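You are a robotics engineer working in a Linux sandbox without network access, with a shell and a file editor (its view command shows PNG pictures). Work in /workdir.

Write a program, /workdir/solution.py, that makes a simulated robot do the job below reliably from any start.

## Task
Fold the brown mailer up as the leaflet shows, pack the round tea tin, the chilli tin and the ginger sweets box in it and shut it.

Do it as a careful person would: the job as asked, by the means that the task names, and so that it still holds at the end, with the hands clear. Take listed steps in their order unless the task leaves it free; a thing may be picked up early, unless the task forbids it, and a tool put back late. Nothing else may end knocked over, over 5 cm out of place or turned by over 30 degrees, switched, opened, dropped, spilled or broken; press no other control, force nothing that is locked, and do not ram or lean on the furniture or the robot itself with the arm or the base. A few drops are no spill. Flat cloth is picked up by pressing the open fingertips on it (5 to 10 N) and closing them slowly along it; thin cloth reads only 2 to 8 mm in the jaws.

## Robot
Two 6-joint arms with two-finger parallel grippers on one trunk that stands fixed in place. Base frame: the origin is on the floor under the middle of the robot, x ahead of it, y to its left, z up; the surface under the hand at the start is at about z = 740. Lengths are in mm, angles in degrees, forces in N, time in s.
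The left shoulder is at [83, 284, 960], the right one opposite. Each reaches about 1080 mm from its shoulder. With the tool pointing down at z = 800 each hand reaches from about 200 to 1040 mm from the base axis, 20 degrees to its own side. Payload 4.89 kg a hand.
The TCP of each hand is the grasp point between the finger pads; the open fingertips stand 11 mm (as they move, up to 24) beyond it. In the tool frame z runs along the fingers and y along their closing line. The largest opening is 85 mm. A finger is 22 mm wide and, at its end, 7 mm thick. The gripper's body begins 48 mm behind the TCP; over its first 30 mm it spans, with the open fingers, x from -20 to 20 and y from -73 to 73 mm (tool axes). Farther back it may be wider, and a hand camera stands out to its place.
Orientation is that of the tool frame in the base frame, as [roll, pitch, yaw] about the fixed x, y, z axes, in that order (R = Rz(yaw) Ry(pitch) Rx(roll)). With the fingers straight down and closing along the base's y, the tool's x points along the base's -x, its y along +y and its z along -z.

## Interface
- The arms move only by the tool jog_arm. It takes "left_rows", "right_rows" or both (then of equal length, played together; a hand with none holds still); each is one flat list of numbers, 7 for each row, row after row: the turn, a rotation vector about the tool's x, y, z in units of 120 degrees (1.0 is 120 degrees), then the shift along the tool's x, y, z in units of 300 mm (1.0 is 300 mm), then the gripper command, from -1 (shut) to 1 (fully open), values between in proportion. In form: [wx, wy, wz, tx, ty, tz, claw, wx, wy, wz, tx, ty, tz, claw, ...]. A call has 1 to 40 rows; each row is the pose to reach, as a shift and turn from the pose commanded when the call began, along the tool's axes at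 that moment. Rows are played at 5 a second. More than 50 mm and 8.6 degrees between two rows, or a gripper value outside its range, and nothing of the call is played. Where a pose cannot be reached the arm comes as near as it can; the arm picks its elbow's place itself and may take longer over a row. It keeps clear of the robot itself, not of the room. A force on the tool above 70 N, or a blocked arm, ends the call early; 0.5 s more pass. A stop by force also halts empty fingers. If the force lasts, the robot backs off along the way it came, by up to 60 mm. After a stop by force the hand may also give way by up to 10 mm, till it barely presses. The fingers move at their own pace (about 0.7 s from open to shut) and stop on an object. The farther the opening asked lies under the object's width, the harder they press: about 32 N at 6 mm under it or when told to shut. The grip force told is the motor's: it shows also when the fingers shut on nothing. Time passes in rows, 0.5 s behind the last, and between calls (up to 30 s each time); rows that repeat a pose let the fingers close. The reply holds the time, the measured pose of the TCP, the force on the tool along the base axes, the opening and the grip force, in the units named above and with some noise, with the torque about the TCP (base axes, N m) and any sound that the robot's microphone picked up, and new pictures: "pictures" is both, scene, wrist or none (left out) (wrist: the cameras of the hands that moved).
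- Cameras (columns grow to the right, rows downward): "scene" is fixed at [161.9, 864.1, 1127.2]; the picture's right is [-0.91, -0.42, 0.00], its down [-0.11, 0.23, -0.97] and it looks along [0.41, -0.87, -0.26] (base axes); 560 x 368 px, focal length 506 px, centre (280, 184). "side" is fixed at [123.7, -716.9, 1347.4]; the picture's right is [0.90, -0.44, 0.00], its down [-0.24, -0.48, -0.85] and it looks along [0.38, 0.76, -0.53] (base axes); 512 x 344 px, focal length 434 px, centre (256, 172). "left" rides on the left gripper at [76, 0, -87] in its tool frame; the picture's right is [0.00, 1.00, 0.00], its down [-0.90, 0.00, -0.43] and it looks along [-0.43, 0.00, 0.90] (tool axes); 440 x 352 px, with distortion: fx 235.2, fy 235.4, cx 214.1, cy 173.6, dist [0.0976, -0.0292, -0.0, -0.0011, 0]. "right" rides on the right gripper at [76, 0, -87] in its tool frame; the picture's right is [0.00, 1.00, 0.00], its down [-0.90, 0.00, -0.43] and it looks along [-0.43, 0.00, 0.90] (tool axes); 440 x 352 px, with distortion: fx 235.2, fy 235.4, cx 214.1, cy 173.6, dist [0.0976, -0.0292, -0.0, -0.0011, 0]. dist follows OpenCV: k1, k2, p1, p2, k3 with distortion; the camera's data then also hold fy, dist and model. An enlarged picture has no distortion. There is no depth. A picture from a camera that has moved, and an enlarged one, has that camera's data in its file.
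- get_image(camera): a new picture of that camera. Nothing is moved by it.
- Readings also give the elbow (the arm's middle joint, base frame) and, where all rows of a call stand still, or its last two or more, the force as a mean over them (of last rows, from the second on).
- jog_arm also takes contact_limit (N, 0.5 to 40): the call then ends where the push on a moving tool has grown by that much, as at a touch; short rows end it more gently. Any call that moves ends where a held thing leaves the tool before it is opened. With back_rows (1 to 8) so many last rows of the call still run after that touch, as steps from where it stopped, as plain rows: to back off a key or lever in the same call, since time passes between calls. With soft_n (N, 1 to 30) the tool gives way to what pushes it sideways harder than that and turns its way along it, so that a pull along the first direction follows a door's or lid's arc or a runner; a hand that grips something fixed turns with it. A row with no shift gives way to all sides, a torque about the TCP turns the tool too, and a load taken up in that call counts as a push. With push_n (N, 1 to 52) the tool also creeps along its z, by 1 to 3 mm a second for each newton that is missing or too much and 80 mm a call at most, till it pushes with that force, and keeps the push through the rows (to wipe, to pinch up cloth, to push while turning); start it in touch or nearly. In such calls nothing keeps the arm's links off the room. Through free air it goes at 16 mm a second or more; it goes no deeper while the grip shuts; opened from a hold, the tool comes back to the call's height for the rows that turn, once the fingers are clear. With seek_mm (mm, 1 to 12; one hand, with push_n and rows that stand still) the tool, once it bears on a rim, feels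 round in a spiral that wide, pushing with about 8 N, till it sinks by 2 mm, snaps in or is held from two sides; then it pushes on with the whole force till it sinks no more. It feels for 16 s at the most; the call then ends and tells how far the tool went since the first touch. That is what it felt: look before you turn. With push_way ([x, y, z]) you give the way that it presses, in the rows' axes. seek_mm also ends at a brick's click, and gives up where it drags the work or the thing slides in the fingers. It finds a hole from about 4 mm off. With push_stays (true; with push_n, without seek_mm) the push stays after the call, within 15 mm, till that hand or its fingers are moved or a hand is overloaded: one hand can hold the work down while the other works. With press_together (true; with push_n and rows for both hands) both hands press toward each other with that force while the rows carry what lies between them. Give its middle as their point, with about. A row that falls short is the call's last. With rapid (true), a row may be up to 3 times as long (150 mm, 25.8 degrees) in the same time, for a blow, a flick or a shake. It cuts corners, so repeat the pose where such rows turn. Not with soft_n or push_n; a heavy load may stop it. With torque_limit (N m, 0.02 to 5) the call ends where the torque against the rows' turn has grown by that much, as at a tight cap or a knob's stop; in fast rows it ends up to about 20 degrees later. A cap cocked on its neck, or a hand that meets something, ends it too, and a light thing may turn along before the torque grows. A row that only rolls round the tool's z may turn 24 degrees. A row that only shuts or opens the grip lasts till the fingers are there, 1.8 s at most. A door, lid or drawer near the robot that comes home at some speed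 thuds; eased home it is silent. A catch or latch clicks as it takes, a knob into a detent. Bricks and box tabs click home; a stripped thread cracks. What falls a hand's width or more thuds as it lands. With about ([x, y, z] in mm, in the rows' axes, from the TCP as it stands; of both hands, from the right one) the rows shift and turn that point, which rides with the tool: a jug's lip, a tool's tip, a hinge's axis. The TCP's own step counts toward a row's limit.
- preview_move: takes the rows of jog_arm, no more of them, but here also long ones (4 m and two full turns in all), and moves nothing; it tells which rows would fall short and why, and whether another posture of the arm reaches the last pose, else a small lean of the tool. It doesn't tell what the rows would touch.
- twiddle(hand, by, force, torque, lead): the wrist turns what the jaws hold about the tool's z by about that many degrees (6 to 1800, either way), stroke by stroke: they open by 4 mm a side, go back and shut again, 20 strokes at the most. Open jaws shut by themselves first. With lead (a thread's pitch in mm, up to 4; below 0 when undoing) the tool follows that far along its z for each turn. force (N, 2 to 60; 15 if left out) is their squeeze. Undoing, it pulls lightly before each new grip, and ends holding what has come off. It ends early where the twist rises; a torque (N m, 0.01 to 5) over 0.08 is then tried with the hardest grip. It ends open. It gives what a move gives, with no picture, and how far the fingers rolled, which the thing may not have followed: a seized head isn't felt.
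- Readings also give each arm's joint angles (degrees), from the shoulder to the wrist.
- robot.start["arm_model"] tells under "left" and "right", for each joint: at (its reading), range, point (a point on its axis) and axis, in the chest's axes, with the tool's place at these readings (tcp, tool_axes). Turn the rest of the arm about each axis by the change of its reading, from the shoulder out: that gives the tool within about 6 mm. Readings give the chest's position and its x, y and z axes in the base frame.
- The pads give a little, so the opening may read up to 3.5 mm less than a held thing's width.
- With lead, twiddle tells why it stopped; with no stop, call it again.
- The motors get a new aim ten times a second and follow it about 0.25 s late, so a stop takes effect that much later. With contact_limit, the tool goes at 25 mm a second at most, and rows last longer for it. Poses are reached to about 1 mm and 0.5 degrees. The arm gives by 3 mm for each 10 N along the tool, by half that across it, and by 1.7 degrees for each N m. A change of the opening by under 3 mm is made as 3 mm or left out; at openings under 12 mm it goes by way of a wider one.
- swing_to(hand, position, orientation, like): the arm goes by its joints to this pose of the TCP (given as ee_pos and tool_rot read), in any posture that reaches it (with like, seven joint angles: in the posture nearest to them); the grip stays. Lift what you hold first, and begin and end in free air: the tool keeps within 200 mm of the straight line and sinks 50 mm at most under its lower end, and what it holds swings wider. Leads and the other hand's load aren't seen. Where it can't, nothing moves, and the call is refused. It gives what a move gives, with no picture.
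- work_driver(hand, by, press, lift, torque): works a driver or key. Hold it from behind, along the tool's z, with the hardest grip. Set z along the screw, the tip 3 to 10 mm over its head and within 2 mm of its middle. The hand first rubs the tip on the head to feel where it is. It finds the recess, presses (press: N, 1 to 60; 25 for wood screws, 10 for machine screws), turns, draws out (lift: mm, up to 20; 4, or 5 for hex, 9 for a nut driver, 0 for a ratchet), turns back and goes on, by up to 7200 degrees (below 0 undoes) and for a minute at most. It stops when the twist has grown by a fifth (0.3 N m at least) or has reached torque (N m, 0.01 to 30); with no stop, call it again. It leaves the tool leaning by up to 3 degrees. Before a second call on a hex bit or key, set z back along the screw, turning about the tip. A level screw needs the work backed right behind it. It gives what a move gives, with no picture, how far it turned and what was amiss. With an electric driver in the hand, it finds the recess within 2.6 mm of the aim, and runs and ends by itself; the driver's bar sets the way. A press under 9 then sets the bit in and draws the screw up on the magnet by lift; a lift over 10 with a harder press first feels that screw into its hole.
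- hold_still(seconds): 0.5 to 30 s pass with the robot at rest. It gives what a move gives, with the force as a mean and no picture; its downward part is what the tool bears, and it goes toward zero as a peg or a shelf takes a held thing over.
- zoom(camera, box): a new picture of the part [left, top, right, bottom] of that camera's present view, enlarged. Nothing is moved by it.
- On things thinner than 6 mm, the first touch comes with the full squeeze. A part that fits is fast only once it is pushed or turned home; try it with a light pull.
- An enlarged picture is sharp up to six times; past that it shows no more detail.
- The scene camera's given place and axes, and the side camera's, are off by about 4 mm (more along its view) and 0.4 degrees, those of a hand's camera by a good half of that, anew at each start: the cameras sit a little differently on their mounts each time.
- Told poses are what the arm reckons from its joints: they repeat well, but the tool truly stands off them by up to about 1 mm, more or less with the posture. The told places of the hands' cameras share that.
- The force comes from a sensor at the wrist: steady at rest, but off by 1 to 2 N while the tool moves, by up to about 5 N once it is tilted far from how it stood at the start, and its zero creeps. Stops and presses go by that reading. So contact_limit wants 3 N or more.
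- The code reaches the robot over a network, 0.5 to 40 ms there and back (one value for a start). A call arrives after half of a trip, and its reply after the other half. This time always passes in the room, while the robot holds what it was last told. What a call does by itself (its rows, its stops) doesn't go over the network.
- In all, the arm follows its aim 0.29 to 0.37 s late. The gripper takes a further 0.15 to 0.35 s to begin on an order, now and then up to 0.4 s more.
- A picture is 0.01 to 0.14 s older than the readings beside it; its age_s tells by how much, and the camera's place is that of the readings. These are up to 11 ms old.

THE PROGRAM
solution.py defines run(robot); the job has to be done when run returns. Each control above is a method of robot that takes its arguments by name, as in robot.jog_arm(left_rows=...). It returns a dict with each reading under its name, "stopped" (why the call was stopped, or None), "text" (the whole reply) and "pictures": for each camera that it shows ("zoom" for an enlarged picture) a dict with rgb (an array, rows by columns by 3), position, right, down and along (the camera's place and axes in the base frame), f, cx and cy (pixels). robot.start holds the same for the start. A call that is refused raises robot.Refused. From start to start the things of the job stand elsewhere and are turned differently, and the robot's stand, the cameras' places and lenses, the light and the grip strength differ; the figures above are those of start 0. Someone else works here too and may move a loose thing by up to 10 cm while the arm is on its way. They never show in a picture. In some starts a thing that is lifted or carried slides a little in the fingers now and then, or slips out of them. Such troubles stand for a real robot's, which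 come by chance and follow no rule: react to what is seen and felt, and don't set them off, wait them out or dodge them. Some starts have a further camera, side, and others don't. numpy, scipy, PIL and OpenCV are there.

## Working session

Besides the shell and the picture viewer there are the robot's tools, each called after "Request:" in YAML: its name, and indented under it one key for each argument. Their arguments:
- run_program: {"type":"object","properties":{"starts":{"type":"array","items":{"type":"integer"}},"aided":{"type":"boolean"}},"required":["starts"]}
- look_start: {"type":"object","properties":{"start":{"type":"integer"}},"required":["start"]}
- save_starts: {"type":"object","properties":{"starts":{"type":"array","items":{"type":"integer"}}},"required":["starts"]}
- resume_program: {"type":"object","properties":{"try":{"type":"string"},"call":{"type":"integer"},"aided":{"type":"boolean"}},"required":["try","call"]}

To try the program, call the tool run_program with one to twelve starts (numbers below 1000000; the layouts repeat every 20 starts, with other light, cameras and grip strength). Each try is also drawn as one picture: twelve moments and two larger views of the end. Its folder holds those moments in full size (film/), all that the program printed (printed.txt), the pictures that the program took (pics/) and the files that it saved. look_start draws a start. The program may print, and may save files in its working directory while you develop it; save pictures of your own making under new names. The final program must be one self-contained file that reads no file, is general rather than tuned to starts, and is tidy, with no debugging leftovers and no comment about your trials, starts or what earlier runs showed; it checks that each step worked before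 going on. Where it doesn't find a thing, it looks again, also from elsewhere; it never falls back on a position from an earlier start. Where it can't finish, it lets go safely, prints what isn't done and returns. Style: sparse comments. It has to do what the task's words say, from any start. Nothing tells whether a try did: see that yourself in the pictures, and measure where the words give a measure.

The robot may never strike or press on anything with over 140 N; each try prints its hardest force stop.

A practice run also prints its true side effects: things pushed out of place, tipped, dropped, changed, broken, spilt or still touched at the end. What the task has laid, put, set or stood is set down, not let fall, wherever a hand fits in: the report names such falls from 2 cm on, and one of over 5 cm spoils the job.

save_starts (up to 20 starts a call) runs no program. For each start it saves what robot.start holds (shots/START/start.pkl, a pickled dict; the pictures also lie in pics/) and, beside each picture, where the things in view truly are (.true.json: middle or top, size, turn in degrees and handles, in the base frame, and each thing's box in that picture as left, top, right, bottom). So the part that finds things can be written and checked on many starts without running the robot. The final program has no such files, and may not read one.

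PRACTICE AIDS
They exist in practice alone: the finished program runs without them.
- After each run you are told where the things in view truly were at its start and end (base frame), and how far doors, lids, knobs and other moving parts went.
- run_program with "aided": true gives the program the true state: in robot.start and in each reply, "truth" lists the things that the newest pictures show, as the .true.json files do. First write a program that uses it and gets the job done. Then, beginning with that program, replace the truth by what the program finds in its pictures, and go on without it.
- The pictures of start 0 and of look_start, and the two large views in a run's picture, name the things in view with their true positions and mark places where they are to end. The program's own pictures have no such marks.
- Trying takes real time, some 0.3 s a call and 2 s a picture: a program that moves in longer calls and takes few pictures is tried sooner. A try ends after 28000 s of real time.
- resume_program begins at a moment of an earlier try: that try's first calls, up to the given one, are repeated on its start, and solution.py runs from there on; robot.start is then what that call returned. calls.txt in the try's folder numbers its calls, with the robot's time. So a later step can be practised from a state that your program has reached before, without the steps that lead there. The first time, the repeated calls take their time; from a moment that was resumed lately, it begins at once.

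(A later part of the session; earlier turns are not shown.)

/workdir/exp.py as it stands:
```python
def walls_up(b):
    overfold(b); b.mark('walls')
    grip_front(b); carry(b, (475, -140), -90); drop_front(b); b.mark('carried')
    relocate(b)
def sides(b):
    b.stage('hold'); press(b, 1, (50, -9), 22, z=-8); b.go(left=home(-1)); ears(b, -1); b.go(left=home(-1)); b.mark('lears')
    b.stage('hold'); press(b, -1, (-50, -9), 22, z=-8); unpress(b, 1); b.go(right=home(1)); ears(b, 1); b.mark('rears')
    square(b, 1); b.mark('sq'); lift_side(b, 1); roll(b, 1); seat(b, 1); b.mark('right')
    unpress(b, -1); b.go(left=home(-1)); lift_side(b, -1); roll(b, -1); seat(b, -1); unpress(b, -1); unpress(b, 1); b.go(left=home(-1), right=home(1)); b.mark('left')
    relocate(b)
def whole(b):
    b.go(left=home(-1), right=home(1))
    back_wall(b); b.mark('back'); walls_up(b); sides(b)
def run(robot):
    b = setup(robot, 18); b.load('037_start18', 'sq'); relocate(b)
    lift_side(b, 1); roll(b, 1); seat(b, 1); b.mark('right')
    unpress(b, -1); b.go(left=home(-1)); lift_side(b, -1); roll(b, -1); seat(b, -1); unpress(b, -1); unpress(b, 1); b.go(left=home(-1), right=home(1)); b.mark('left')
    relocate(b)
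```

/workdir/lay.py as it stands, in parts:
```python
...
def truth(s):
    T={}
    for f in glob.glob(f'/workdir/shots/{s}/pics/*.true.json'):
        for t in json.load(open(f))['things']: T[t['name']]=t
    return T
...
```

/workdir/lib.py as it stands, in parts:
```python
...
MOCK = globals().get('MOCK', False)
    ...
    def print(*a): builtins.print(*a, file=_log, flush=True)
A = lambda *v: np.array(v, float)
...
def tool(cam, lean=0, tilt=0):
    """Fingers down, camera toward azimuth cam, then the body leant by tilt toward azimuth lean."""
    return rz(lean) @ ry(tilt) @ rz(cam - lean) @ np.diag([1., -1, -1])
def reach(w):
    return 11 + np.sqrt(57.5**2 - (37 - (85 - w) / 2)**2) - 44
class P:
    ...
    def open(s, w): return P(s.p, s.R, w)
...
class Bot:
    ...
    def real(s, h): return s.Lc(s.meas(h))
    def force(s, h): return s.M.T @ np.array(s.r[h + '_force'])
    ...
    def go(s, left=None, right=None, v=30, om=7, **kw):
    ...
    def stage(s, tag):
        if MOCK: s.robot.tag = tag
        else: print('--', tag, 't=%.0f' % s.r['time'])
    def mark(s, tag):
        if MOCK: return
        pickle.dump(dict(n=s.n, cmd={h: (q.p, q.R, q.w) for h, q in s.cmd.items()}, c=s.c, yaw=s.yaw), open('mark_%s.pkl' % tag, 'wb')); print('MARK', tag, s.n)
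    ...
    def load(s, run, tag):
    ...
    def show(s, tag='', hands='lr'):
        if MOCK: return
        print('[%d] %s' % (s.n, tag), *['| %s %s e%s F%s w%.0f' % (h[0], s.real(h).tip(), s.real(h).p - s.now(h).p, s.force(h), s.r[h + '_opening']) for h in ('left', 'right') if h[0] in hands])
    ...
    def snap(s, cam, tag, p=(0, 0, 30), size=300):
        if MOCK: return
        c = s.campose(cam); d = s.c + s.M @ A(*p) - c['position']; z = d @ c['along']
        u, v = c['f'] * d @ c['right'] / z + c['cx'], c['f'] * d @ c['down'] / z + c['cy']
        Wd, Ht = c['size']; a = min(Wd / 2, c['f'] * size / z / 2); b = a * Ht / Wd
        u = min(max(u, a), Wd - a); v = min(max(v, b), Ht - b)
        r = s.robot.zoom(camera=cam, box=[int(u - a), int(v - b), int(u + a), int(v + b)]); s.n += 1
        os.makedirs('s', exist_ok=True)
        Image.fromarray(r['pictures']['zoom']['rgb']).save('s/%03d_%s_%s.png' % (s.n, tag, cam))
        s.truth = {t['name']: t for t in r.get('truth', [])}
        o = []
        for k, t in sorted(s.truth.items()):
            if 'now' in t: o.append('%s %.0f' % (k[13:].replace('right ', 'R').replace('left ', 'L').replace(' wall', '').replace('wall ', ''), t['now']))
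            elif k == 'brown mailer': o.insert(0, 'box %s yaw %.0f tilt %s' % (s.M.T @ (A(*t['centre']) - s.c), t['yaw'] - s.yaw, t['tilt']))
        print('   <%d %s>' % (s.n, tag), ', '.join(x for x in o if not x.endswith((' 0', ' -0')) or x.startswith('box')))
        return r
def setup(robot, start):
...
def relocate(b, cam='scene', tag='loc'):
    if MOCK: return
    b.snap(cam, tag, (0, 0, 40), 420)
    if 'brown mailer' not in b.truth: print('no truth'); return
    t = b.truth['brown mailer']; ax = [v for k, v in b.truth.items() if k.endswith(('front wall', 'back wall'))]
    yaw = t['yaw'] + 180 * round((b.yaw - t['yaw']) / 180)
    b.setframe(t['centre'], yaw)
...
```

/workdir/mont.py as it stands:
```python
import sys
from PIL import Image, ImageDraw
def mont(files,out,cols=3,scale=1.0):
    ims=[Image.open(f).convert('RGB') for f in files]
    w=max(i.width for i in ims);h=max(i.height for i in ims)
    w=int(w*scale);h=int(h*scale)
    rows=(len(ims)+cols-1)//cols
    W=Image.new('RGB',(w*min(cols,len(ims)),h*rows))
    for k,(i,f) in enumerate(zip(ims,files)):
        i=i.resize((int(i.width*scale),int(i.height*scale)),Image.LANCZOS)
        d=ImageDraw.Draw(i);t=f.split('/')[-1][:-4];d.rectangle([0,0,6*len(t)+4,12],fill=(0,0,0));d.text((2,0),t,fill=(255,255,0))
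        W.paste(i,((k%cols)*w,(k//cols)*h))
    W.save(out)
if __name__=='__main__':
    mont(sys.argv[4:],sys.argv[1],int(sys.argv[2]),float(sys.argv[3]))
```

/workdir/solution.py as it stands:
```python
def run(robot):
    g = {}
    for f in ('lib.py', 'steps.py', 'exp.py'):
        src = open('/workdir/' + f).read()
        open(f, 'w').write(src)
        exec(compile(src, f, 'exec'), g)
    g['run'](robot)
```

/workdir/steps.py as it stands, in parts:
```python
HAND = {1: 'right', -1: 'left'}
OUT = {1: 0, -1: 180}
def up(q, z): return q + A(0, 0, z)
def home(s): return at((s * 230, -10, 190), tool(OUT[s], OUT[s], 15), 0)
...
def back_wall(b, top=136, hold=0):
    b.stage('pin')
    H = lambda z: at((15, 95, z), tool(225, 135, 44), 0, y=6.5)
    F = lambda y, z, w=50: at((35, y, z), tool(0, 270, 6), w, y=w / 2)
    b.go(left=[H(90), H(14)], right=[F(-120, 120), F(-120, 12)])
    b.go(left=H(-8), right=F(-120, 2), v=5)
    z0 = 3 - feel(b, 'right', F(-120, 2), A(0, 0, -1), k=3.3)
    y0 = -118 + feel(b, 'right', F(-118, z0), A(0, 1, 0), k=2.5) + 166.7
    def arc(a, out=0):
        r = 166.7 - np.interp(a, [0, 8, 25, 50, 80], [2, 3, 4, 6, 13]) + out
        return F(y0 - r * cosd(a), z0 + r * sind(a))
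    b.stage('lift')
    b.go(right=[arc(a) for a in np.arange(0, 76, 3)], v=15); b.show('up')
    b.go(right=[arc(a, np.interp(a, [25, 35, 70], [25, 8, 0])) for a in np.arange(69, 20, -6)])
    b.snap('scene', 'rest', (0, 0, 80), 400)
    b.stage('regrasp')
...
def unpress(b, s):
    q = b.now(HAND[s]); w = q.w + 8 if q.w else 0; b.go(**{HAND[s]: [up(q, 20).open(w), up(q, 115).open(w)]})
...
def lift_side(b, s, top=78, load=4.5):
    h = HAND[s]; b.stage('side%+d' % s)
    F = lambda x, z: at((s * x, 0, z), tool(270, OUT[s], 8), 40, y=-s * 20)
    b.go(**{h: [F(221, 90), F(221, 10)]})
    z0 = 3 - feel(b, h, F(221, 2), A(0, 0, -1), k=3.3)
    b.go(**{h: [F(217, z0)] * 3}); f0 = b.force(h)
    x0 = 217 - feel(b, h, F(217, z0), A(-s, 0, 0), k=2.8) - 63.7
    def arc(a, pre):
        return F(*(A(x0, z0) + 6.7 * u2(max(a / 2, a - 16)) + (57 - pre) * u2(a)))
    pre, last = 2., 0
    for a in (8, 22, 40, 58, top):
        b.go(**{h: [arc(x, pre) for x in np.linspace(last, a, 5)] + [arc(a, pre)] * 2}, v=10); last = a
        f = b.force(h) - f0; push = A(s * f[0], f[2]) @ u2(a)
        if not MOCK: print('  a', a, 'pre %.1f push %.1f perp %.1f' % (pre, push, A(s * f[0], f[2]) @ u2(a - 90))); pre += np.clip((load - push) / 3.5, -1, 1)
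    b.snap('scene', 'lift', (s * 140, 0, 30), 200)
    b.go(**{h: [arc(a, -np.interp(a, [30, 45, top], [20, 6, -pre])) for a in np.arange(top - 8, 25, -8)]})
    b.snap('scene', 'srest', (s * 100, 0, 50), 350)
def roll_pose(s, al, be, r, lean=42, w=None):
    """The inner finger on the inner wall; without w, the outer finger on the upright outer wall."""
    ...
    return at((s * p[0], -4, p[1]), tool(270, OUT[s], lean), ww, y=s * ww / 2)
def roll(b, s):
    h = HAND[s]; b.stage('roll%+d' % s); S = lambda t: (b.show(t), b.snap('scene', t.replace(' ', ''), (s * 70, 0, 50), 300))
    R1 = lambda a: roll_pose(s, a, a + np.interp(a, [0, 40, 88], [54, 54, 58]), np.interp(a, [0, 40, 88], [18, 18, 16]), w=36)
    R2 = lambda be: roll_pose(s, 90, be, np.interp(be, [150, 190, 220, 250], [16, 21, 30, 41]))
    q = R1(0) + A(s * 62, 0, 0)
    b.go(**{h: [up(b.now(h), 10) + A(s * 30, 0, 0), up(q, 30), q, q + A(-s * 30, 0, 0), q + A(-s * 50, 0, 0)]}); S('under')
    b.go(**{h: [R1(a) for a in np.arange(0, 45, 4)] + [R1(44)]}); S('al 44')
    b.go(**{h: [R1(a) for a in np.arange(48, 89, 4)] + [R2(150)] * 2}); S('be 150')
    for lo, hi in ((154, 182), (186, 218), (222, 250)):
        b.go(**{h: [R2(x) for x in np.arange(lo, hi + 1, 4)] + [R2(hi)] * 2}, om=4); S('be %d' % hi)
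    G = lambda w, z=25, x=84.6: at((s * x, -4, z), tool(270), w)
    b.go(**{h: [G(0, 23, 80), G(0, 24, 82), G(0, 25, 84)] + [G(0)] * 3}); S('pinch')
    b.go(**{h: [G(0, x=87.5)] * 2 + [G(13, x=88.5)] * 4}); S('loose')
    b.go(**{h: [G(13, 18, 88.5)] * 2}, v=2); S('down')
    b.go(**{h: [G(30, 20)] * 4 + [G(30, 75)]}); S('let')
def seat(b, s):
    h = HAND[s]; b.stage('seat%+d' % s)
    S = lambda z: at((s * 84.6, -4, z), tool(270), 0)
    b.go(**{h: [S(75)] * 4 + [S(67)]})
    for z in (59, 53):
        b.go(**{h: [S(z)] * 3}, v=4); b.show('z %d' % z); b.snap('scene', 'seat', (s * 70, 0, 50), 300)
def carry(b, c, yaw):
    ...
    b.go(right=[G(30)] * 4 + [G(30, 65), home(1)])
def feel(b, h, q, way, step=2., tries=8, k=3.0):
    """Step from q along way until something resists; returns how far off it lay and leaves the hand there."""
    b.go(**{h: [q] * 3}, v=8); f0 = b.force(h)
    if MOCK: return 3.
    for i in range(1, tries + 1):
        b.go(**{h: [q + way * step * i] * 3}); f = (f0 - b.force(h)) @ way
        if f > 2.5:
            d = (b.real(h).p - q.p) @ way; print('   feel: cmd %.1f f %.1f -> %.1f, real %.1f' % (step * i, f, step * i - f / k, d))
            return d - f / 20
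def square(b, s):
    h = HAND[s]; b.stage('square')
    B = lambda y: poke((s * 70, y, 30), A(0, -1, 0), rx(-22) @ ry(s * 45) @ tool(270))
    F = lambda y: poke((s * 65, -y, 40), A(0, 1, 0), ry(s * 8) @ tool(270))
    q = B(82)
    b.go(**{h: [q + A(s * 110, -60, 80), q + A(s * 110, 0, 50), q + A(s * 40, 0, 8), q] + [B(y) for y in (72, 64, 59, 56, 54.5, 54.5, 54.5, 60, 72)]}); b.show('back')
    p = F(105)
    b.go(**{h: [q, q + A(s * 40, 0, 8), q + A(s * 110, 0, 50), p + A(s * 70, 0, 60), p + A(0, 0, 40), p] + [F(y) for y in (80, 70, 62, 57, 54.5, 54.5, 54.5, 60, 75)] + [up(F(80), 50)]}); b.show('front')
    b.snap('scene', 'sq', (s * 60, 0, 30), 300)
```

```bash
cd /workdir && ./L | cut -c1-240
```

```text
/workdir/runs/041_start18
   <76 loc> box [0.0 2.0 1.0] yaw 0 tilt 0, back 86, front 88, Lback ear 91, Lfront ear 91, Linner 1, Ltop -1, lid -1, Rback ear 88, Rfront ear 93
-- side+1 t=290
   feel: cmd 4.0 f 4.4 -> 2.7, real 1.4
   feel: cmd 16.0 f 2.9 -> 15.0, real 15.6
  a 8 pre 2.0 push -0.1 perp 0.3
  a 22 pre 3.0 push 0.4 perp 0.9
  a 40 pre 4.0 push -0.1 perp 0.6
  a 58 pre 5.0 push 0.0 perp 0.4
  a 78 pre 6.0 push -0.1 perp 0.3
   <96 lift> box [1.0 -0.0 1.0] yaw 0 tilt 0, back 86, front 88, Lback ear 91, Lfront ear 91, Rback ear 88, Rfront ear 93
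   <98 srest> box [1.0 -0.0 1.0] yaw 0 tilt 0, back 86, front 88, Lback ear 91, Lfront ear 91, Ltop -1, Rback ear 88, Rfront ear 93
-- roll+1 t=321
[99] under | l [-38.5 -8.5 6.6] e[1.2 2.4 10.4] F[-0.7 -1.6 24.2] w0 | r [188.8 -4.0 9.6] e[-0.1 0.1 -0.0] F[1.5 1.2 2.5] w0
   <100 under> box [1.0 -0.0 1.0] yaw 0 tilt 0, back 86, front 88, Lback ear 91, Lfront ear 91, Ltop -1, lid -1
[101] al 44 | l [-38.5 -8.5 6.6] e[1.2 2.4 10.4] F[-1.2 -1.3 24.5] w0 | r [150.6 -3.2 54.2] e[-0.1 0.8 0.6] F[2.1 0.3 1.6] w36
   <102 al44> box [1.0 -0.0 1.0] yaw 0 tilt 0, back 86, front 88, Lback ear 91, Lfront ear 91, Rback ear 88, Rfront ear 93
[103] be 150 | l [-38.5 -8.4 6.6] e[1.2 2.5 10.4] F[-1.0 -1.6 24.2] w0 | r [80.0 -3.0 62.9] e[0.1 1.0 0.3] F[1.7 0.9 2.7] w32
   <104 be150> box [1.0 -0.0 1.0] yaw 0 tilt 0, back 86, front 88, Lback ear 91, Lfront ear 91, Ltop -1, Rback ear 88, Rfront ear 93
[105] be 182 | l [-38.5 -8.4 6.6] e[1.2 2.5 10.4] F[-1.3 -1.6 24.3] w0 | r [75.5 -3.2 57.5] e[0.1 0.9 0.6] F[1.0 0.4 1.3] w32
   <106 be182> box [1.0 -0.0 1.0] yaw 0 tilt 0, back 86, front 88, Lback ear 91, Lfront ear 91, Ltop -1, Rback ear 88, Rfront ear 93
[107] be 218 | l [-38.4 -8.4 6.6] e[1.3 2.5 10.4] F[-1.2 -1.0 24.4] w0 | r [72.8 -3.4 44.8] e[-0.2 0.6 0.7] F[-0.4 -0.3 0.0] w32
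   <108 be218> box [1.0 -0.0 1.0] yaw 0 tilt 0, back 86, front 88, Lback ear 91, Lfront ear 91, Ltop -1, Rback ear 88, Rfront ear 93
[109] be 250 | l [-38.4 -8.4 6.6] e[1.3 2.5 10.4] F[-1.0 -1.2 24.4] w0 | r [77.3 -3.6 23.5] e[-0.0 0.4 0.4] F[-0.5 -0.7 0.0] w25
   <110 be250> box [1.0 -0.0 1.0] yaw 0 tilt 0, back 86, front 88, Lback ear 91, Lfront ear 91, Ltop -1, Rback ear 88, Rfront ear 93
[111] pinch | l [-38.4 -8.3 6.7] e[1.3 2.6 10.5] F[-1.2 -1.5 24.7] w0 | r [84.4 -3.3 24.0] e[-0.2 0.7 -0.8] F[1.9 -0.9 -0.1] w3
   <112 pinch> box [1.0 -0.0 2.0] yaw 0 tilt 0, back 85, front 88, Lback ear 91, Lfront ear 91, Ltop -1, Rback ear 91, Rfront ear 91
[113] loose | l [-38.5 -8.3 6.6] e[1.2 2.6 10.4] F[-1.5 -1.1 24.6] w0 | r [87.8 -3.9 25.5] e[-0.6 0.1 0.5] F[-0.7 -0.4 -0.3] w13
   <114 loose> box [1.0 -0.0 1.0] yaw 0 tilt 0, back 83, front 86, Lback ear 91, Lfront ear 91, Ltop -1, Rback ear 88, Rfront ear 88
[115] down | l [-38.5 -8.3 6.6] e[1.2 2.6 10.4] F[-1.3 -1.1 24.5] w0 | r [88.0 -3.9 18.5] e[-0.4 0.1 0.5] F[-0.5 -0.3 0.0] w13
   <116 down> box [1.0 -0.0 1.0] yaw 0 tilt 0, back 83, front 86, Lback ear 91, Lfront ear 91, Rback ear 88, Rfront ear 88
[117] let | l [-38.5 -8.3 6.6] e[1.2 2.6 10.4] F[-1.7 -0.7 24.1] w0 | r [84.2 -3.8 75.0] e[-0.3 0.2 -0.0] F[-0.6 -0.3 -0.6] w30
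   <118 let> box [1.0 -0.0 1.0] yaw 0 tilt 0, back 83, front 86, Lback ear 91, Lfront ear 91, Ltop -1, lid -1, Rback ear 88, Rfront ear 88
-- seat+1 t=349
[120] z 59 | l [-38.4 -8.3 6.6] e[1.3 2.6 10.4] F[-1.0 -1.0 24.1] w0 | r [83.8 -3.5 58.9] e[-0.7 0.5 -0.1] F[-0.4 -0.2 0.2] w0
   <121 seat> box [1.0 -0.0 1.0] yaw 0 tilt 0, back 83, front 86, Lback ear 91, Lfront ear 91, Ltop -1, Rback ear 88, Rfront ear 88
[122] z 53 | l [-38.4 -8.3 6.6] e[1.3 2.6 10.4] F[-0.9 -1.4 24.4] w0 | r [83.9 -3.5 53.2] e[-0.6 0.5 0.2] F[-0.6 -0.4 -0.3] w0
   <123 seat> box [1.0 -0.0 1.0] yaw 0 tilt 0, back 83, front 86, Lback ear 91, Lfront ear 91, Ltop -1, Rback ear 88, Rfront ear 88
MARK right 123
-- side-1 t=358
   feel: cmd 4.0 f 7.9 -> 1.6, real 1.4
```

```bash
cd /workdir && python3 - <<'E'
s=open('steps.py').read()
a=s.index("def feel("); b=s.index("def square(")
s=s[:a]+'''def feel(b, h, q, way, step=2., tries=8, least=3.):
    """Step from q along way until something resists; returns how far off it lay and leaves the hand there."""
    b.go(**{h: [q] * 3}, v=8); f0, p0 = b.force(h), b.real(h).p; b.f0 = f0
    if MOCK: return 3.
    for i in range(1, tries + 1):
        b.go(**{h: [q + way * step * i] * 3}); f = (f0 - b.force(h)) @ way
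        if f > least:
            d = (b.real(h).p - p0) @ way - f / 25; print('   feel: cmd %.1f f %.1f -> %.1f' % (step * i, f, d))
            return d
'''+s[b:]
s=s.replace("z0 = 3 - feel(b, 'right', F(-120, 2), A(0, 0, -1), k=3.3)","z0 = 3 - feel(b, 'right', F(-120, 3), A(0, 0, -1))")
s=s.replace("b.go(left=H(-8), right=F(-120, 2), v=5)","b.go(left=H(-8), right=F(-120, 3), v=5)")
s=s.replace("A(0, 1, 0), k=2.5)","A(0, 1, 0), least=3.5)")
s=s.replace("""    z0 = 3 - feel(b, h, F(221, 2), A(0, 0, -1), k=3.3)
    b.go(**{h: [F(217, z0)] * 3}); f0 = b.force(h)
    x0 = 217 - feel(b, h, F(217, z0), A(-s, 0, 0), k=2.8) - 63.7
""","""    z0 = 3 - feel(b, h, F(221, 3), A(0, 0, -1)); f0 = b.f0
    b.go(**{h: F(221, z0 + .5)})
    x0 = 217 - feel(b, h, F(217, z0), A(-s, 0, 0), least=3.5) - 63.7
""")
s=s.replace("tool(270, OUT[s], 8), 40, y=-s * 20)","tool(270, OUT[s], 5), 40, y=-s * 20)")
s=s.replace("S = lambda t: (b.show(t), b.snap(","S = lambda t: (b.show(t, h[0]), b.snap(")
s=s.replace("b.show('z %d' % z); b.snap('scene', 'seat'","b.show('z %d' % z, h[0]); b.snap('scene', 'seat'")
open('steps.py','w').write(s)
s=open('lib.py').read()
a=s.index("        o = []\n        for k, t in sorted(s.truth"); b=s.index("        return r\ndef setup")
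s=s[:a]+'''        o = []; seen = s.__dict__.setdefault('seen', {})
        for k, t in sorted(s.truth.items()):
            if 'now' in t:
                if abs(t['now'] - seen.get(k, 0)) > 1.5: o.append('%s %.0f' % (k[13:].replace('right ', 'R').replace('left ', 'L').replace(' wall', '').replace('wall ', ''), t['now'])); seen[k] = t['now']
            elif k == 'brown mailer':
                v = np.r_[s.M.T @ (A(*t['centre']) - s.c), t['yaw'] - s.yaw, t['tilt']]
                if abs(v - seen.get(k, 99)).max() > 1.2: o.insert(0, 'box %s' % v); seen[k] = v
        print('   <%d %s>' % (s.n, tag), ', '.join(o))
'''+s[b:]
open('lib.py','w').write(s)
s=open('solution.py').read()
s=s.replace("    g['run'](robot)","    try: g['run'](robot)\n    except Exception:\n        import traceback; g['print'](traceback.format_exc()[-700:])")
open('solution.py','w').write(s)
E
```

```text
(no output)
```

Request:
resume_program:
  try: "037_start18"
  call: 75
  aided: true

```text
start 18: the program ran to its end; ended at 421 s after 96 calls; force stops 0; side effects: none; picture: runs/042_start18/film.png
truly, at the start (base frame, mm): brown mailer middle [460.0, -147.0, 741.0], turned -88.0 degrees; round tea tin middle [468.0, 153.0, 751.0], turned 128.0 degrees; brown mailer inside top [464.0, -147.0, 743.0], turned -88.0 degrees; chilli tin middle [572.0, 208.0, 752.0], turned 128.0 degrees; ginger sweets box middle [619.0, 106.0, 750.0], turned -68.0 degrees; brown mailer right back ear middle [546.0, -253.0, 741.0], turned to 0.0 degrees (shut 90.0, open 0.0); brown mailer right lid wing middle [629.0, -240.0, 741.0], turned to 0.0 degrees (shut 90.0, open 0.0); brown mailer right outer wall middle [464.0, -265.0, 741.0], turned to -0.0 degrees (shut 90.0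, open 0.0); brown mailer right wall top middle [465.0, -298.0, 741.0], turned to 0.0 degrees (shut 90.0, open 0.0); brown mailer right inner wall middle [467.0, -330.0, 741.0], turned to 0.0 degrees (shut 90.0, open 0.0); brown mailer back wall middle [543.0, -144.0, 741.0], turned to -0.0 degrees (shut 90.0, open 0.0); brown mailer lid middle [625.0, -141.0, 741.0], turned to -0.0 degrees (shut 90.0, open 0.0); brown mailer right front ear middle [382.0, -259.0, 741.0], turned to -0.0 degrees (shut 90.0, open 0.0); brown mailer tuck flap middle [703.0, -138.0, 741.0], turned to -0.0 degrees (shut 90.0, open 0.0); brown mailer front wall middle [377.0, -150.0, 741.0], turned to 0.0 degrees (shut 90.0, open 0.0); mailer leaflet middle [864.0, -226.0, 873.0], turned -85.0 degrees
truly, at the end (base frame, mm): brown mailer middle [478.0, -143.0, 741.0], turned -90.0 degrees; round tea tin middle [468.0, 153.0, 751.0], turned 128.0 degrees; chilli tin middle [572.0, 208.0, 752.0], turned 128.0 degrees; ginger sweets box middle [619.0, 106.0, 750.0], turned -68.0 degrees; brown mailer right lid wing middle [536.0, -242.0, 853.0], turned to 0.2 degrees (shut 90.0, open 0.0); brown mailer left lid wing middle [537.0, -45.0, 853.0], turned to 0.1 degrees (shut 90.0, open 0.0); brown mailer right wall top middle [478.0, -228.0, 800.0], turned to 93.6 degrees (shut 90.0, open 0.0); brown mailer left wall top middle [479.0, -58.0, 802.0], turned to 72.0 degrees (shut 90.0, open 0.0); brown mailer right outer wall middle [478.0, -232.0, 771.0], turned to 89.5 degrees (shut 90.0, open 0.0); brown mailer left outer wall middle [479.0, -55.0, 771.0], turned to 89.4 degrees (shut 90.0, open 0.0); brown mailer right front ear middle [447.0, -228.0, 770.0], turned to 89.5 degrees (shut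 90.0, open 0.0); brown mailer right inner wall middle [478.0, -225.0, 771.0], turned to 85.7 degrees (shut 90.0, open 0.0); brown mailer left front ear middle [447.0, -58.0, 770.0], turned to 89.4 degrees (shut 90.0, open 0.0); brown mailer left inner wall middle [478.0, -64.0, 774.0], turned to 101.4 degrees (shut 90.0, open 0.0); brown mailer right back ear middle [509.0, -228.0, 770.0], turned to 89.5 degrees (shut 90.0, open 0.0); brown mailer left back ear middle [510.0, -58.0, 770.0], turned to 89.4 degrees (shut 90.0, open 0.0)
truly, parts that move: brown mailer right back ear turns from 90 (shut) to 0 (open) degrees: 0 at the start, 0 to 90.7 on the way, 89.5 at the end; brown mailer right lid wing turns from 90 (shut) to 0 (open) degrees: 0 at the start, 0 to 0.2 on the way, 0.2 at the end; brown mailer right outer wall turns from 90 (shut) to 0 (open) degrees: -0 at the start, -0 to 90.5 on the way, 89.5 at the end; brown mailer right wall top turns from 90 (shut) to 0 (open) degrees: 0 at the start, 0 to 98.6 on the way, 93.6 at the end; brown mailer right inner wall turns from 90 (shut) to 0 (open) degrees: 0 at the start, 0 to 109.2 on the way, 85.7 at the end; brown mailer back wall turns from 90 (shut) to 0 (open) degrees: -0 at the start, -0 to 88.2 on the way, 88.2 at the end; brown mailer lid turns from 90 (shut) to 0 (open) degrees: -0 at the start, -1.3 to -0 on the way, -1 at the end; brown mailer right front ear turns from 90 (shut) to 0 (open) degrees: -0 at the start, -0 to 92.9 on the way, 89.5 at the end
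```

```bash
cd /workdir && ./L | cut -c1-200
```

```text
/workdir/runs/042_start18
   <76 loc> box [0.0 2.0 1.0 0.0 0.0], back 86, front 88, Lback ear 91, Lfront ear 91, Rback ear 88, Rfront ear 93
-- side+1 t=290
   feel: cmd 6.0 f 6.8 -> 2.5
   feel: cmd 8.0 f 6.1 -> 6.7
  a 8 pre 2.0 push 6.3 perp 1.2
  a 22 pre 1.5 push 5.4 perp 1.6
  a 40 pre 1.2 push 4.7 perp 2.3
  a 58 pre 1.2 push 2.7 perp 2.4
  a 78 pre 1.7 push 4.7 perp 1.6
   <93 lift> box [0.0 0.0 1.0 0.0 0.0], Rinner 17, Rtop 60
   <95 srest> Rinner 4, Rtop 28
-- roll+1 t=317
[96] under | r [189.1 -3.4 10.1] e[0.3 0.6 0.4] F[1.5 0.3 2.5] w0
   <97 under> Rinner 6, Rtop 31
[98] al 44 | r [151.1 -3.4 53.7] e[0.5 0.5 0.1] F[2.7 0.5 2.2] w35
   <99 al44> Rinner 10, Router 38, Rtop 49
[100] be 150 | r [80.2 -3.2 63.3] e[0.3 0.7 0.7] F[2.5 1.3 5.5] w32
   <101 be150> Router 90, Rtop 46
[102] be 182 | r [76.1 -3.2 58.1] e[0.7 0.7 1.2] F[1.9 1.1 3.1] w32
   <103 be182> Rback ear 91, Rinner 12, Rtop 72
[104] be 218 | r [73.8 -4.1 45.8] e[0.6 -0.2 1.7] F[0.7 -0.3 4.5] w32
   <105 be218> Rinner 22, Rtop 98
  [106] ['stopped in row 9 (right hand): the held thing left the tool; the commanded pose is now the measured one']
[107] be 250 | r [78.0 -3.4 24.5] e[0.6 0.6 1.4] F[0.3 -0.0 2.9] w24
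   <108 be250> Rinner 59
[109] pinch | r [84.9 -3.4 26.3] e[0.3 0.5 1.6] F[-0.6 -0.7 7.4] w9
   <110 pinch> Rfront ear 90, Rinner 109, Rtop 71
[111] loose | r [87.1 -3.9 24.7] e[-1.4 0.1 -0.3] F[-5.2 0.8 -0.6] w14
   <112 loose> Rinner 101, Rtop 80
  [113] ['heard: click, click']
[113] down | r [87.1 -4.1 18.5] e[-1.4 -0.1 0.5] F[-4.5 0.1 3.0] w14
   <114 down> Rinner 99, Rtop 82
[115] let | r [84.9 -3.7 74.9] e[0.3 0.3 -0.1] F[-0.6 -0.6 -0.4] w30
   <116 let> back 88
-- seat+1 t=345
[118] z 59 | r [84.1 -3.7 62.2] e[-0.5 0.3 3.2] F[-0.0 -1.7 9.5] w0
   <119 seat> Rinner 97
[120] z 53 | r [83.3 -3.7 61.3] e[-1.3 0.3 8.3] F[-0.4 -4.3 21.6] w0
   <121 seat> Rinner 90, Rtop 90
MARK right 121
-- side-1 t=354
   feel: cmd 4.0 f 4.2 -> 1.7
   feel: cmd 8.0 f 3.8 -> 7.0
  a 8 pre 2.0 push 5.6 perp 0.9
  a 22 pre 1.7 push 5.7 perp 1.9
  a 40 pre 1.3 push 4.3 perp 2.2
  a 58 pre 1.4 push 4.2 perp 1.8
  a 78 pre 1.5 push 3.7 perp 1.7
   <139 lift> Linner 18, Ltop 60, Rinner 87, Rtop 94
   <141 srest> Linner 6, Ltop 28
-- roll-1 t=381
[142] under | l [-188.6 -4.4 8.5] e[0.2 -0.4 -1.2] F[-1.4 0.0 -1.4] w0
   <143 under> 
[144] al 44 | l [-150.9 -3.9 52.2] e[-0.3 0.1 -1.5] F[-2.9 -0.4 -1.6] w36
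   <145 al44> box [1.0 1.0 3.0 0.0 1.0], Linner 11, Louter 38, Ltop 45
[146] be 150 | l [-80.1 -3.8 62.2] e[-0.4 0.2 -0.4] F[-3.1 -1.1 0.5] w31
   <147 be150> box [1.0 1.0 1.0 0.0 0.0], Louter 90
[148] be 182 | l [-75.3 -3.5 57.1] e[-0.0 0.5 0.2] F[-1.6 1.2 1.7] w31
   <149 be182> Linner 14, Ltop 73
[150] be 218 | l [-73.3 -3.8 44.9] e[-0.2 0.2 0.9] F[-0.8 0.5 4.2] w31
   <151 be218> Linner 24, Ltop 100
  [152] ['stopped in row 10 (left hand): the held thing left the tool; the commanded pose is now the measured one']
[153] be 250 | l [-77.5 -3.7 25.0] e[0.0 0.3 2.0] F[-0.4 -0.1 4.8] w23
   <154 be250> Linner 59
[155] pinch | l [-82.7 -3.9 26.8] e[1.5 0.1 2.0] F[3.2 0.2 4.6] w16
   <156 pinch> Lback ear 89, Linner 91, Ltop 78
[157] loose | l [-84.8 -4.0 27.0] e[3.5 -0.0 2.0] F[9.0 -0.2 4.5] w14
   <158 loose> Linner 103, Ltop 71
[159] down | l [-84.4 -3.4 21.9] e[3.8 0.5 3.9] F[9.5 -1.8 8.8] w14
   <160 down> 
[161] let | l [-84.8 -3.9 75.6] e[-0.2 0.1 0.6] F[0.3 -0.4 0.0] w30
   <162 let> 
-- seat-1 t=408
[164] z 59 | l [-84.1 -3.4 63.7] e[0.5 0.6 4.7] F[-1.8 -1.5 9.5] w0
   <165 seat> 
[166] z 53 | l [-83.8 -3.3 63.3] e[0.8 0.7 10.3] F[-3.6 -4.6 21.3] w0
   <167 seat> 
MARK left 170
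   <171 loc> 
```

```bash
cd /workdir && python3 - <<'E'
s=open('steps.py').read()
a=s.index("def roll(b, s):"); b=s.index("def seat(")
s=s[:a]+'''def roll(b, s):
    h = HAND[s]; b.stage('roll%+d' % s); S = lambda t: (b.show(t, h[0]), b.snap('scene', t.replace(' ', ''), (s * 70, 0, 50), 300))
    R1 = lambda a: roll_pose(s, a, a + np.interp(a, [0, 40, 88], [54, 54, 58]), np.interp(a, [0, 40, 88], [18, 18, 16]), w=36)
    q = R1(0) + A(s * 62, 0, 0)
    b.go(**{h: [up(b.now(h), 10) + A(s * 30, 0, 0), up(q, 30), q, q + A(-s * 30, 0, 0), q + A(-s * 50, 0, 0)] + [R1(a) for a in np.arange(0, 89, 4)] + [R2(s, 150)]})
    b.go(**{h: [R2(s, x) for x in np.arange(154, 219, 4)]}, om=4); S('be 218')
    tuck(b, s)
def R2(s, be): return roll_pose(s, 90, be, np.interp(be, [150, 190, 218, 246], [16, 21, 30, 50]))
def tuck(b, s):
    h = HAND[s]; S = lambda t: (b.show(t, h[0]), b.snap('scene', t.replace(' ', ''), (s * 70, 0, 50), 300))
    b.go(**{h: [R2(s, x) for x in np.arange(222, 247, 4)] + [R2(s, 246)] * 2}, om=4); S('be 246')
    G = lambda w, z=15, x=84.6: at((s * x, -4, z), tool(270), w)
    b.go(**{h: [G(18, 14.5, 80), G(10, 15, 83)] + [G(0, 15.5)] * 4}); S('pinch')
    b.go(**{h: [G(0, 15.5, 87)] * 2 + [G(13, x=88)] * 4}); S('loose')
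    b.go(**{h: [G(13, 9, 88)] * 2}, v=2); S('down')
    b.go(**{h: [G(30, 11)] * 4 + [G(30, 75)]}); S('let')
'''+s[b:]
open('steps.py','w').write(s)
s=open('exp.py').read()
s=s[:s.index('def run(')]+"""def run(robot):
    b = setup(robot, 18); b.load('042_start18', 151); b.snap('scene', 'now')
    tuck(b, -1); seat(b, -1); unpress(b, -1); unpress(b, 1); b.go(left=home(-1), right=home(1)); b.mark('left')
    relocate(b); b.snap('scene', 'all', (0, 0, 90), 500)
"""
open('exp.py','w').write(s)
E
```

```text
(no output)
```

Request:
resume_program:
  try: "042_start18"
  call: 151
  aided: true

```text
start 18: the program ran to its end; ended at 420 s after 21 calls; force stops 0; side effects: none; picture: runs/043_start18/film.png
truly, at the start (base frame, mm): brown mailer middle [460.0, -147.0, 741.0], turned -88.0 degrees; round tea tin middle [468.0, 153.0, 751.0], turned 128.0 degrees; brown mailer inside top [464.0, -147.0, 743.0], turned -88.0 degrees; chilli tin middle [572.0, 208.0, 752.0], turned 128.0 degrees; ginger sweets box middle [619.0, 106.0, 750.0], turned -68.0 degrees; brown mailer right back ear middle [546.0, -253.0, 741.0], turned to 0.0 degrees (shut 90.0, open 0.0); brown mailer right lid wing middle [629.0, -240.0, 741.0], turned to 0.0 degrees (shut 90.0, open 0.0); brown mailer right outer wall middle [464.0, -265.0, 741.0], turned to -0.0 degrees (shut 90.0, open 0.0); brown mailer right wall top middle [465.0, -298.0, 741.0], turned to 0.0 degrees (shut 90.0, open 0.0); brown mailer right inner wall middle [467.0, -330.0, 741.0], turned to 0.0 degrees (shut 90.0, open 0.0); brown mailer back wall middle [543.0, -144.0, 741.0], turned to -0.0 degrees (shut 90.0, open 0.0); brown mailer lid middle [625.0, -141.0, 741.0], turned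 to -0.0 degrees (shut 90.0, open 0.0); brown mailer right front ear middle [382.0, -259.0, 741.0], turned to -0.0 degrees (shut 90.0, open 0.0); brown mailer tuck flap middle [703.0, -138.0, 741.0], turned to -0.0 degrees (shut 90.0, open 0.0); brown mailer front wall middle [377.0, -150.0, 741.0], turned to 0.0 degrees (shut 90.0, open 0.0); mailer leaflet middle [864.0, -226.0, 873.0], turned -85.0 degrees
truly, at the end (base frame, mm): brown mailer middle [479.0, -143.0, 741.0], turned -90.0 degrees; round tea tin middle [468.0, 153.0, 751.0], turned 128.0 degrees; chilli tin middle [572.0, 208.0, 752.0], turned 128.0 degrees; ginger sweets box middle [619.0, 106.0, 750.0], turned -68.0 degrees; brown mailer right lid wing middle [535.0, -241.0, 853.0], turned to 0.2 degrees (shut 90.0, open 0.0); brown mailer left lid wing middle [535.0, -44.0, 853.0], turned to 0.1 degrees (shut 90.0, open 0.0); brown mailer right wall top middle [478.0, -228.0, 800.0], turned to 92.9 degrees (shut 90.0, open 0.0); brown mailer left wall top middle [479.0, -57.0, 801.0], turned to 88.5 degrees (shut 90.0, open 0.0); brown mailer right outer wall middle [478.0, -231.0, 771.0], turned to 89.5 degrees (shut 90.0, open 0.0); brown mailer left outer wall middle [479.0, -54.0, 771.0], turned to 89.5 degrees (shut 90.0, open 0.0); brown mailer right front ear middle [448.0, -228.0, 770.0], turned to 89.5 degrees (shut 90.0, open 0.0); brown mailer left front ear middle [449.0, -57.0, 770.0], turned to 89.5 degrees (shut 90.0, open 0.0); brown mailer left inner wall middle [479.0, -61.0, 772.0], turned to 90.8 degrees (shut 90.0, open 0.0); brown mailer right inner wall middle [478.0, -224.0, 771.0], turned to 86.4 degrees (shut 90.0, open 0.0); brown mailer right back ear middle [509.0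, -228.0, 770.0], turned to 89.5 degrees (shut 90.0, open 0.0); brown mailer left back ear middle [510.0, -58.0, 770.0], turned to 89.5 degrees (shut 90.0, open 0.0)
truly, parts that move: brown mailer right back ear turns from 90 (shut) to 0 (open) degrees: 0 at the start, 0 to 90.7 on the way, 89.5 at the end; brown mailer right lid wing turns from 90 (shut) to 0 (open) degrees: 0 at the start, 0 to 0.2 on the way, 0.2 at the end; brown mailer right outer wall turns from 90 (shut) to 0 (open) degrees: -0 at the start, -0 to 90.5 on the way, 89.5 at the end; brown mailer right wall top turns from 90 (shut) to 0 (open) degrees: 0 at the start, 0 to 98.6 on the way, 92.9 at the end; brown mailer right inner wall turns from 90 (shut) to 0 (open) degrees: 0 at the start, 0 to 109.2 on the way, 86.4 at the end; brown mailer back wall turns from 90 (shut) to 0 (open) degrees: -0 at the start, -0 to 89.3 on the way, 89.3 at the end; brown mailer lid turns from 90 (shut) to 0 (open) degrees: -0 at the start, -1.3 to -0 on the way, -1 at the end; brown mailer right front ear turns from 90 (shut) to 0 (open) degrees: -0 at the start, -0 to 92.9 on the way, 89.5 at the end
```

```bash
cd /workdir && ./L | cut -c1-200; ./M 1 1 all
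```

```text
/workdir/runs/043_start18
   <152 now> box [1.0 1.0 1.0 0.0 0.0], Lback ear 90, Lfront ear 90, Linner 24, Louter 90, Ltop 100, Rback ear 90, Rfront ear 90, Rinner 87, Router 90, Rtop 94
[153] be 246 | l [-74.3 -3.8 16.1] e[-0.0 0.2 0.1] F[0.2 0.4 2.8] w30
   <154 be246> Linner 55
[155] pinch | l [-85.5 -4.1 16.6] e[-0.9 -0.1 1.4] F[-3.6 -1.1 6.0] w9
   <156 pinch> Linner 110, Ltop 70
  [157] ['heard: click, click']
[157] loose | l [-87.5 -3.8 14.5] e[0.5 0.2 -0.5] F[1.8 -0.3 0.5] w14
   <158 loose> Linner 100, Ltop 81
[159] down | l [-87.6 -4.4 9.0] e[0.4 -0.4 0.0] F[0.6 -0.0 0.6] w14
   <160 down> Linner 98
[161] let | l [-84.5 -4.2 74.6] e[0.1 -0.2 -0.4] F[-0.5 -0.3 -0.1] w30
   <162 let> Ltop 82
-- seat-1 t=408
[164] z 59 | l [-83.8 -4.1 62.7] e[0.7 -0.1 3.7] F[-0.4 -1.1 8.4] w0
   <165 seat> 
[166] z 53 | l [-83.5 -4.0 61.7] e[1.0 0.0 8.7] F[-0.6 -4.7 21.0] w0
   <167 seat> Linner 91, Ltop 90
MARK left 170
   <171 loc> 
   <172 all> 
```

View /workdir/v/m.png

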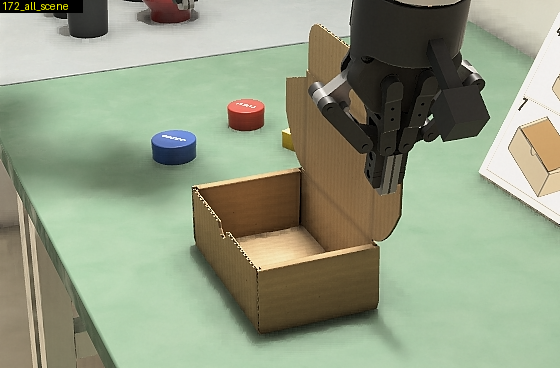

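```bash
cd /workdir && ls runs/002*/ runs/002*/pics | head -40; python3 - <<'E'
import json,glob
for f in sorted(glob.glob('/workdir/shots/18/pics/*.true.json'))[:1]:
    d=json.load(open(f))
    for t in d['things']:
        if not t['name'].startswith('brown mailer ') or 'inside' in t['name'] or 'flap' in t['name']: print(t)
    print({k:v for k,v in d.items() if k!='things'})
E
```

```text
runs/002_start1/:
calls.txt
film
film.png
pics
printed.txt
solution.py

runs/002_start1/pics:
000_left.json
000_left.png
000_right.json
000_right.png
000_scene.json
000_scene.png
000_side.json
000_side.png
001_zoom.json
001_zoom.png
002_zoom.json
002_zoom.png
003_zoom.json
003_zoom.png
004_zoom.json
004_zoom.png
005_zoom.json
005_zoom.png
006_zoom.json
006_zoom.png
007_right.json
007_right.png
008_zoom.json
008_zoom.png
009_zoom.json
009_zoom.png
010_zoom.json
010_zoom.png
011_zoom.json
011_zoom.png
012_zoom.json
{'name': 'brown mailer', 'centre': [460.0, -147.0, 741.0], 'size': [176.0, 108.0, 3.0], 'yaw': -88.0, 'tilt': 0, 'foot_top_z': [740.0, 743.0], 'box': [-19, 6, -1, 49]}
{'name': 'round tea tin', 'centre': [468.0, 153.0, 751.0], 'size': [49.0, 49.0, 22.0], 'yaw': 128.0, 'tilt': 0, 'foot_top_z': [740.0, 762.0], 'box': [121, -8, 162, 39]}
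{'name': 'brown mailer inside', 'top': [464.0, -147.0, 743.0], 'size': [132.0, 81.0], 'yaw': -88.0}
{'name': 'chilli tin', 'centre': [572.0, 208.0, 752.0], 'size': [43.0, 43.0, 24.0], 'yaw': 128.0, 'tilt': 0, 'foot_top_z': [740.0, 764.0], 'box': [172, 84, 201, 114]}
{'name': 'ginger sweets box', 'centre': [619.0, 106.0, 750.0], 'size': [70.0, 42.0, 20.0], 'yaw': -68.0, 'tilt': 0, 'foot_top_z': [740.0, 760.0], 'box': [99, 106, 153, 148]}
{'name': 'brown mailer tuck flap', 'centre': [703.0, -138.0, 741.0], 'handles': [[721.0, -138.0, 741.0]], 'moves': 'turns', 'axis': [0.04, -1.0, 0.0], 'pivot': [677.0, -139.0, 741.0], 'now': -0.0, 'shut_open': [90.0, 0.0], 'box': [-16, 155, 39, 184]}
{'name': 'mailer leaflet', 'centre': [864.0, -226.0, 873.0], 'size': [420.0, 193.0, 265.0], 'yaw': -85.0, 'tilt': 0, 'foot_top_z': [740.0, 1005.0], 'box': [-18, 193, 85, 295]}
{'time_s': 0.0}
```

```bash
cd /workdir && python3 mont.py v/m.png 4 0.5 runs/002_start1/pics/*zoom.png
```

```text
(no output)
```

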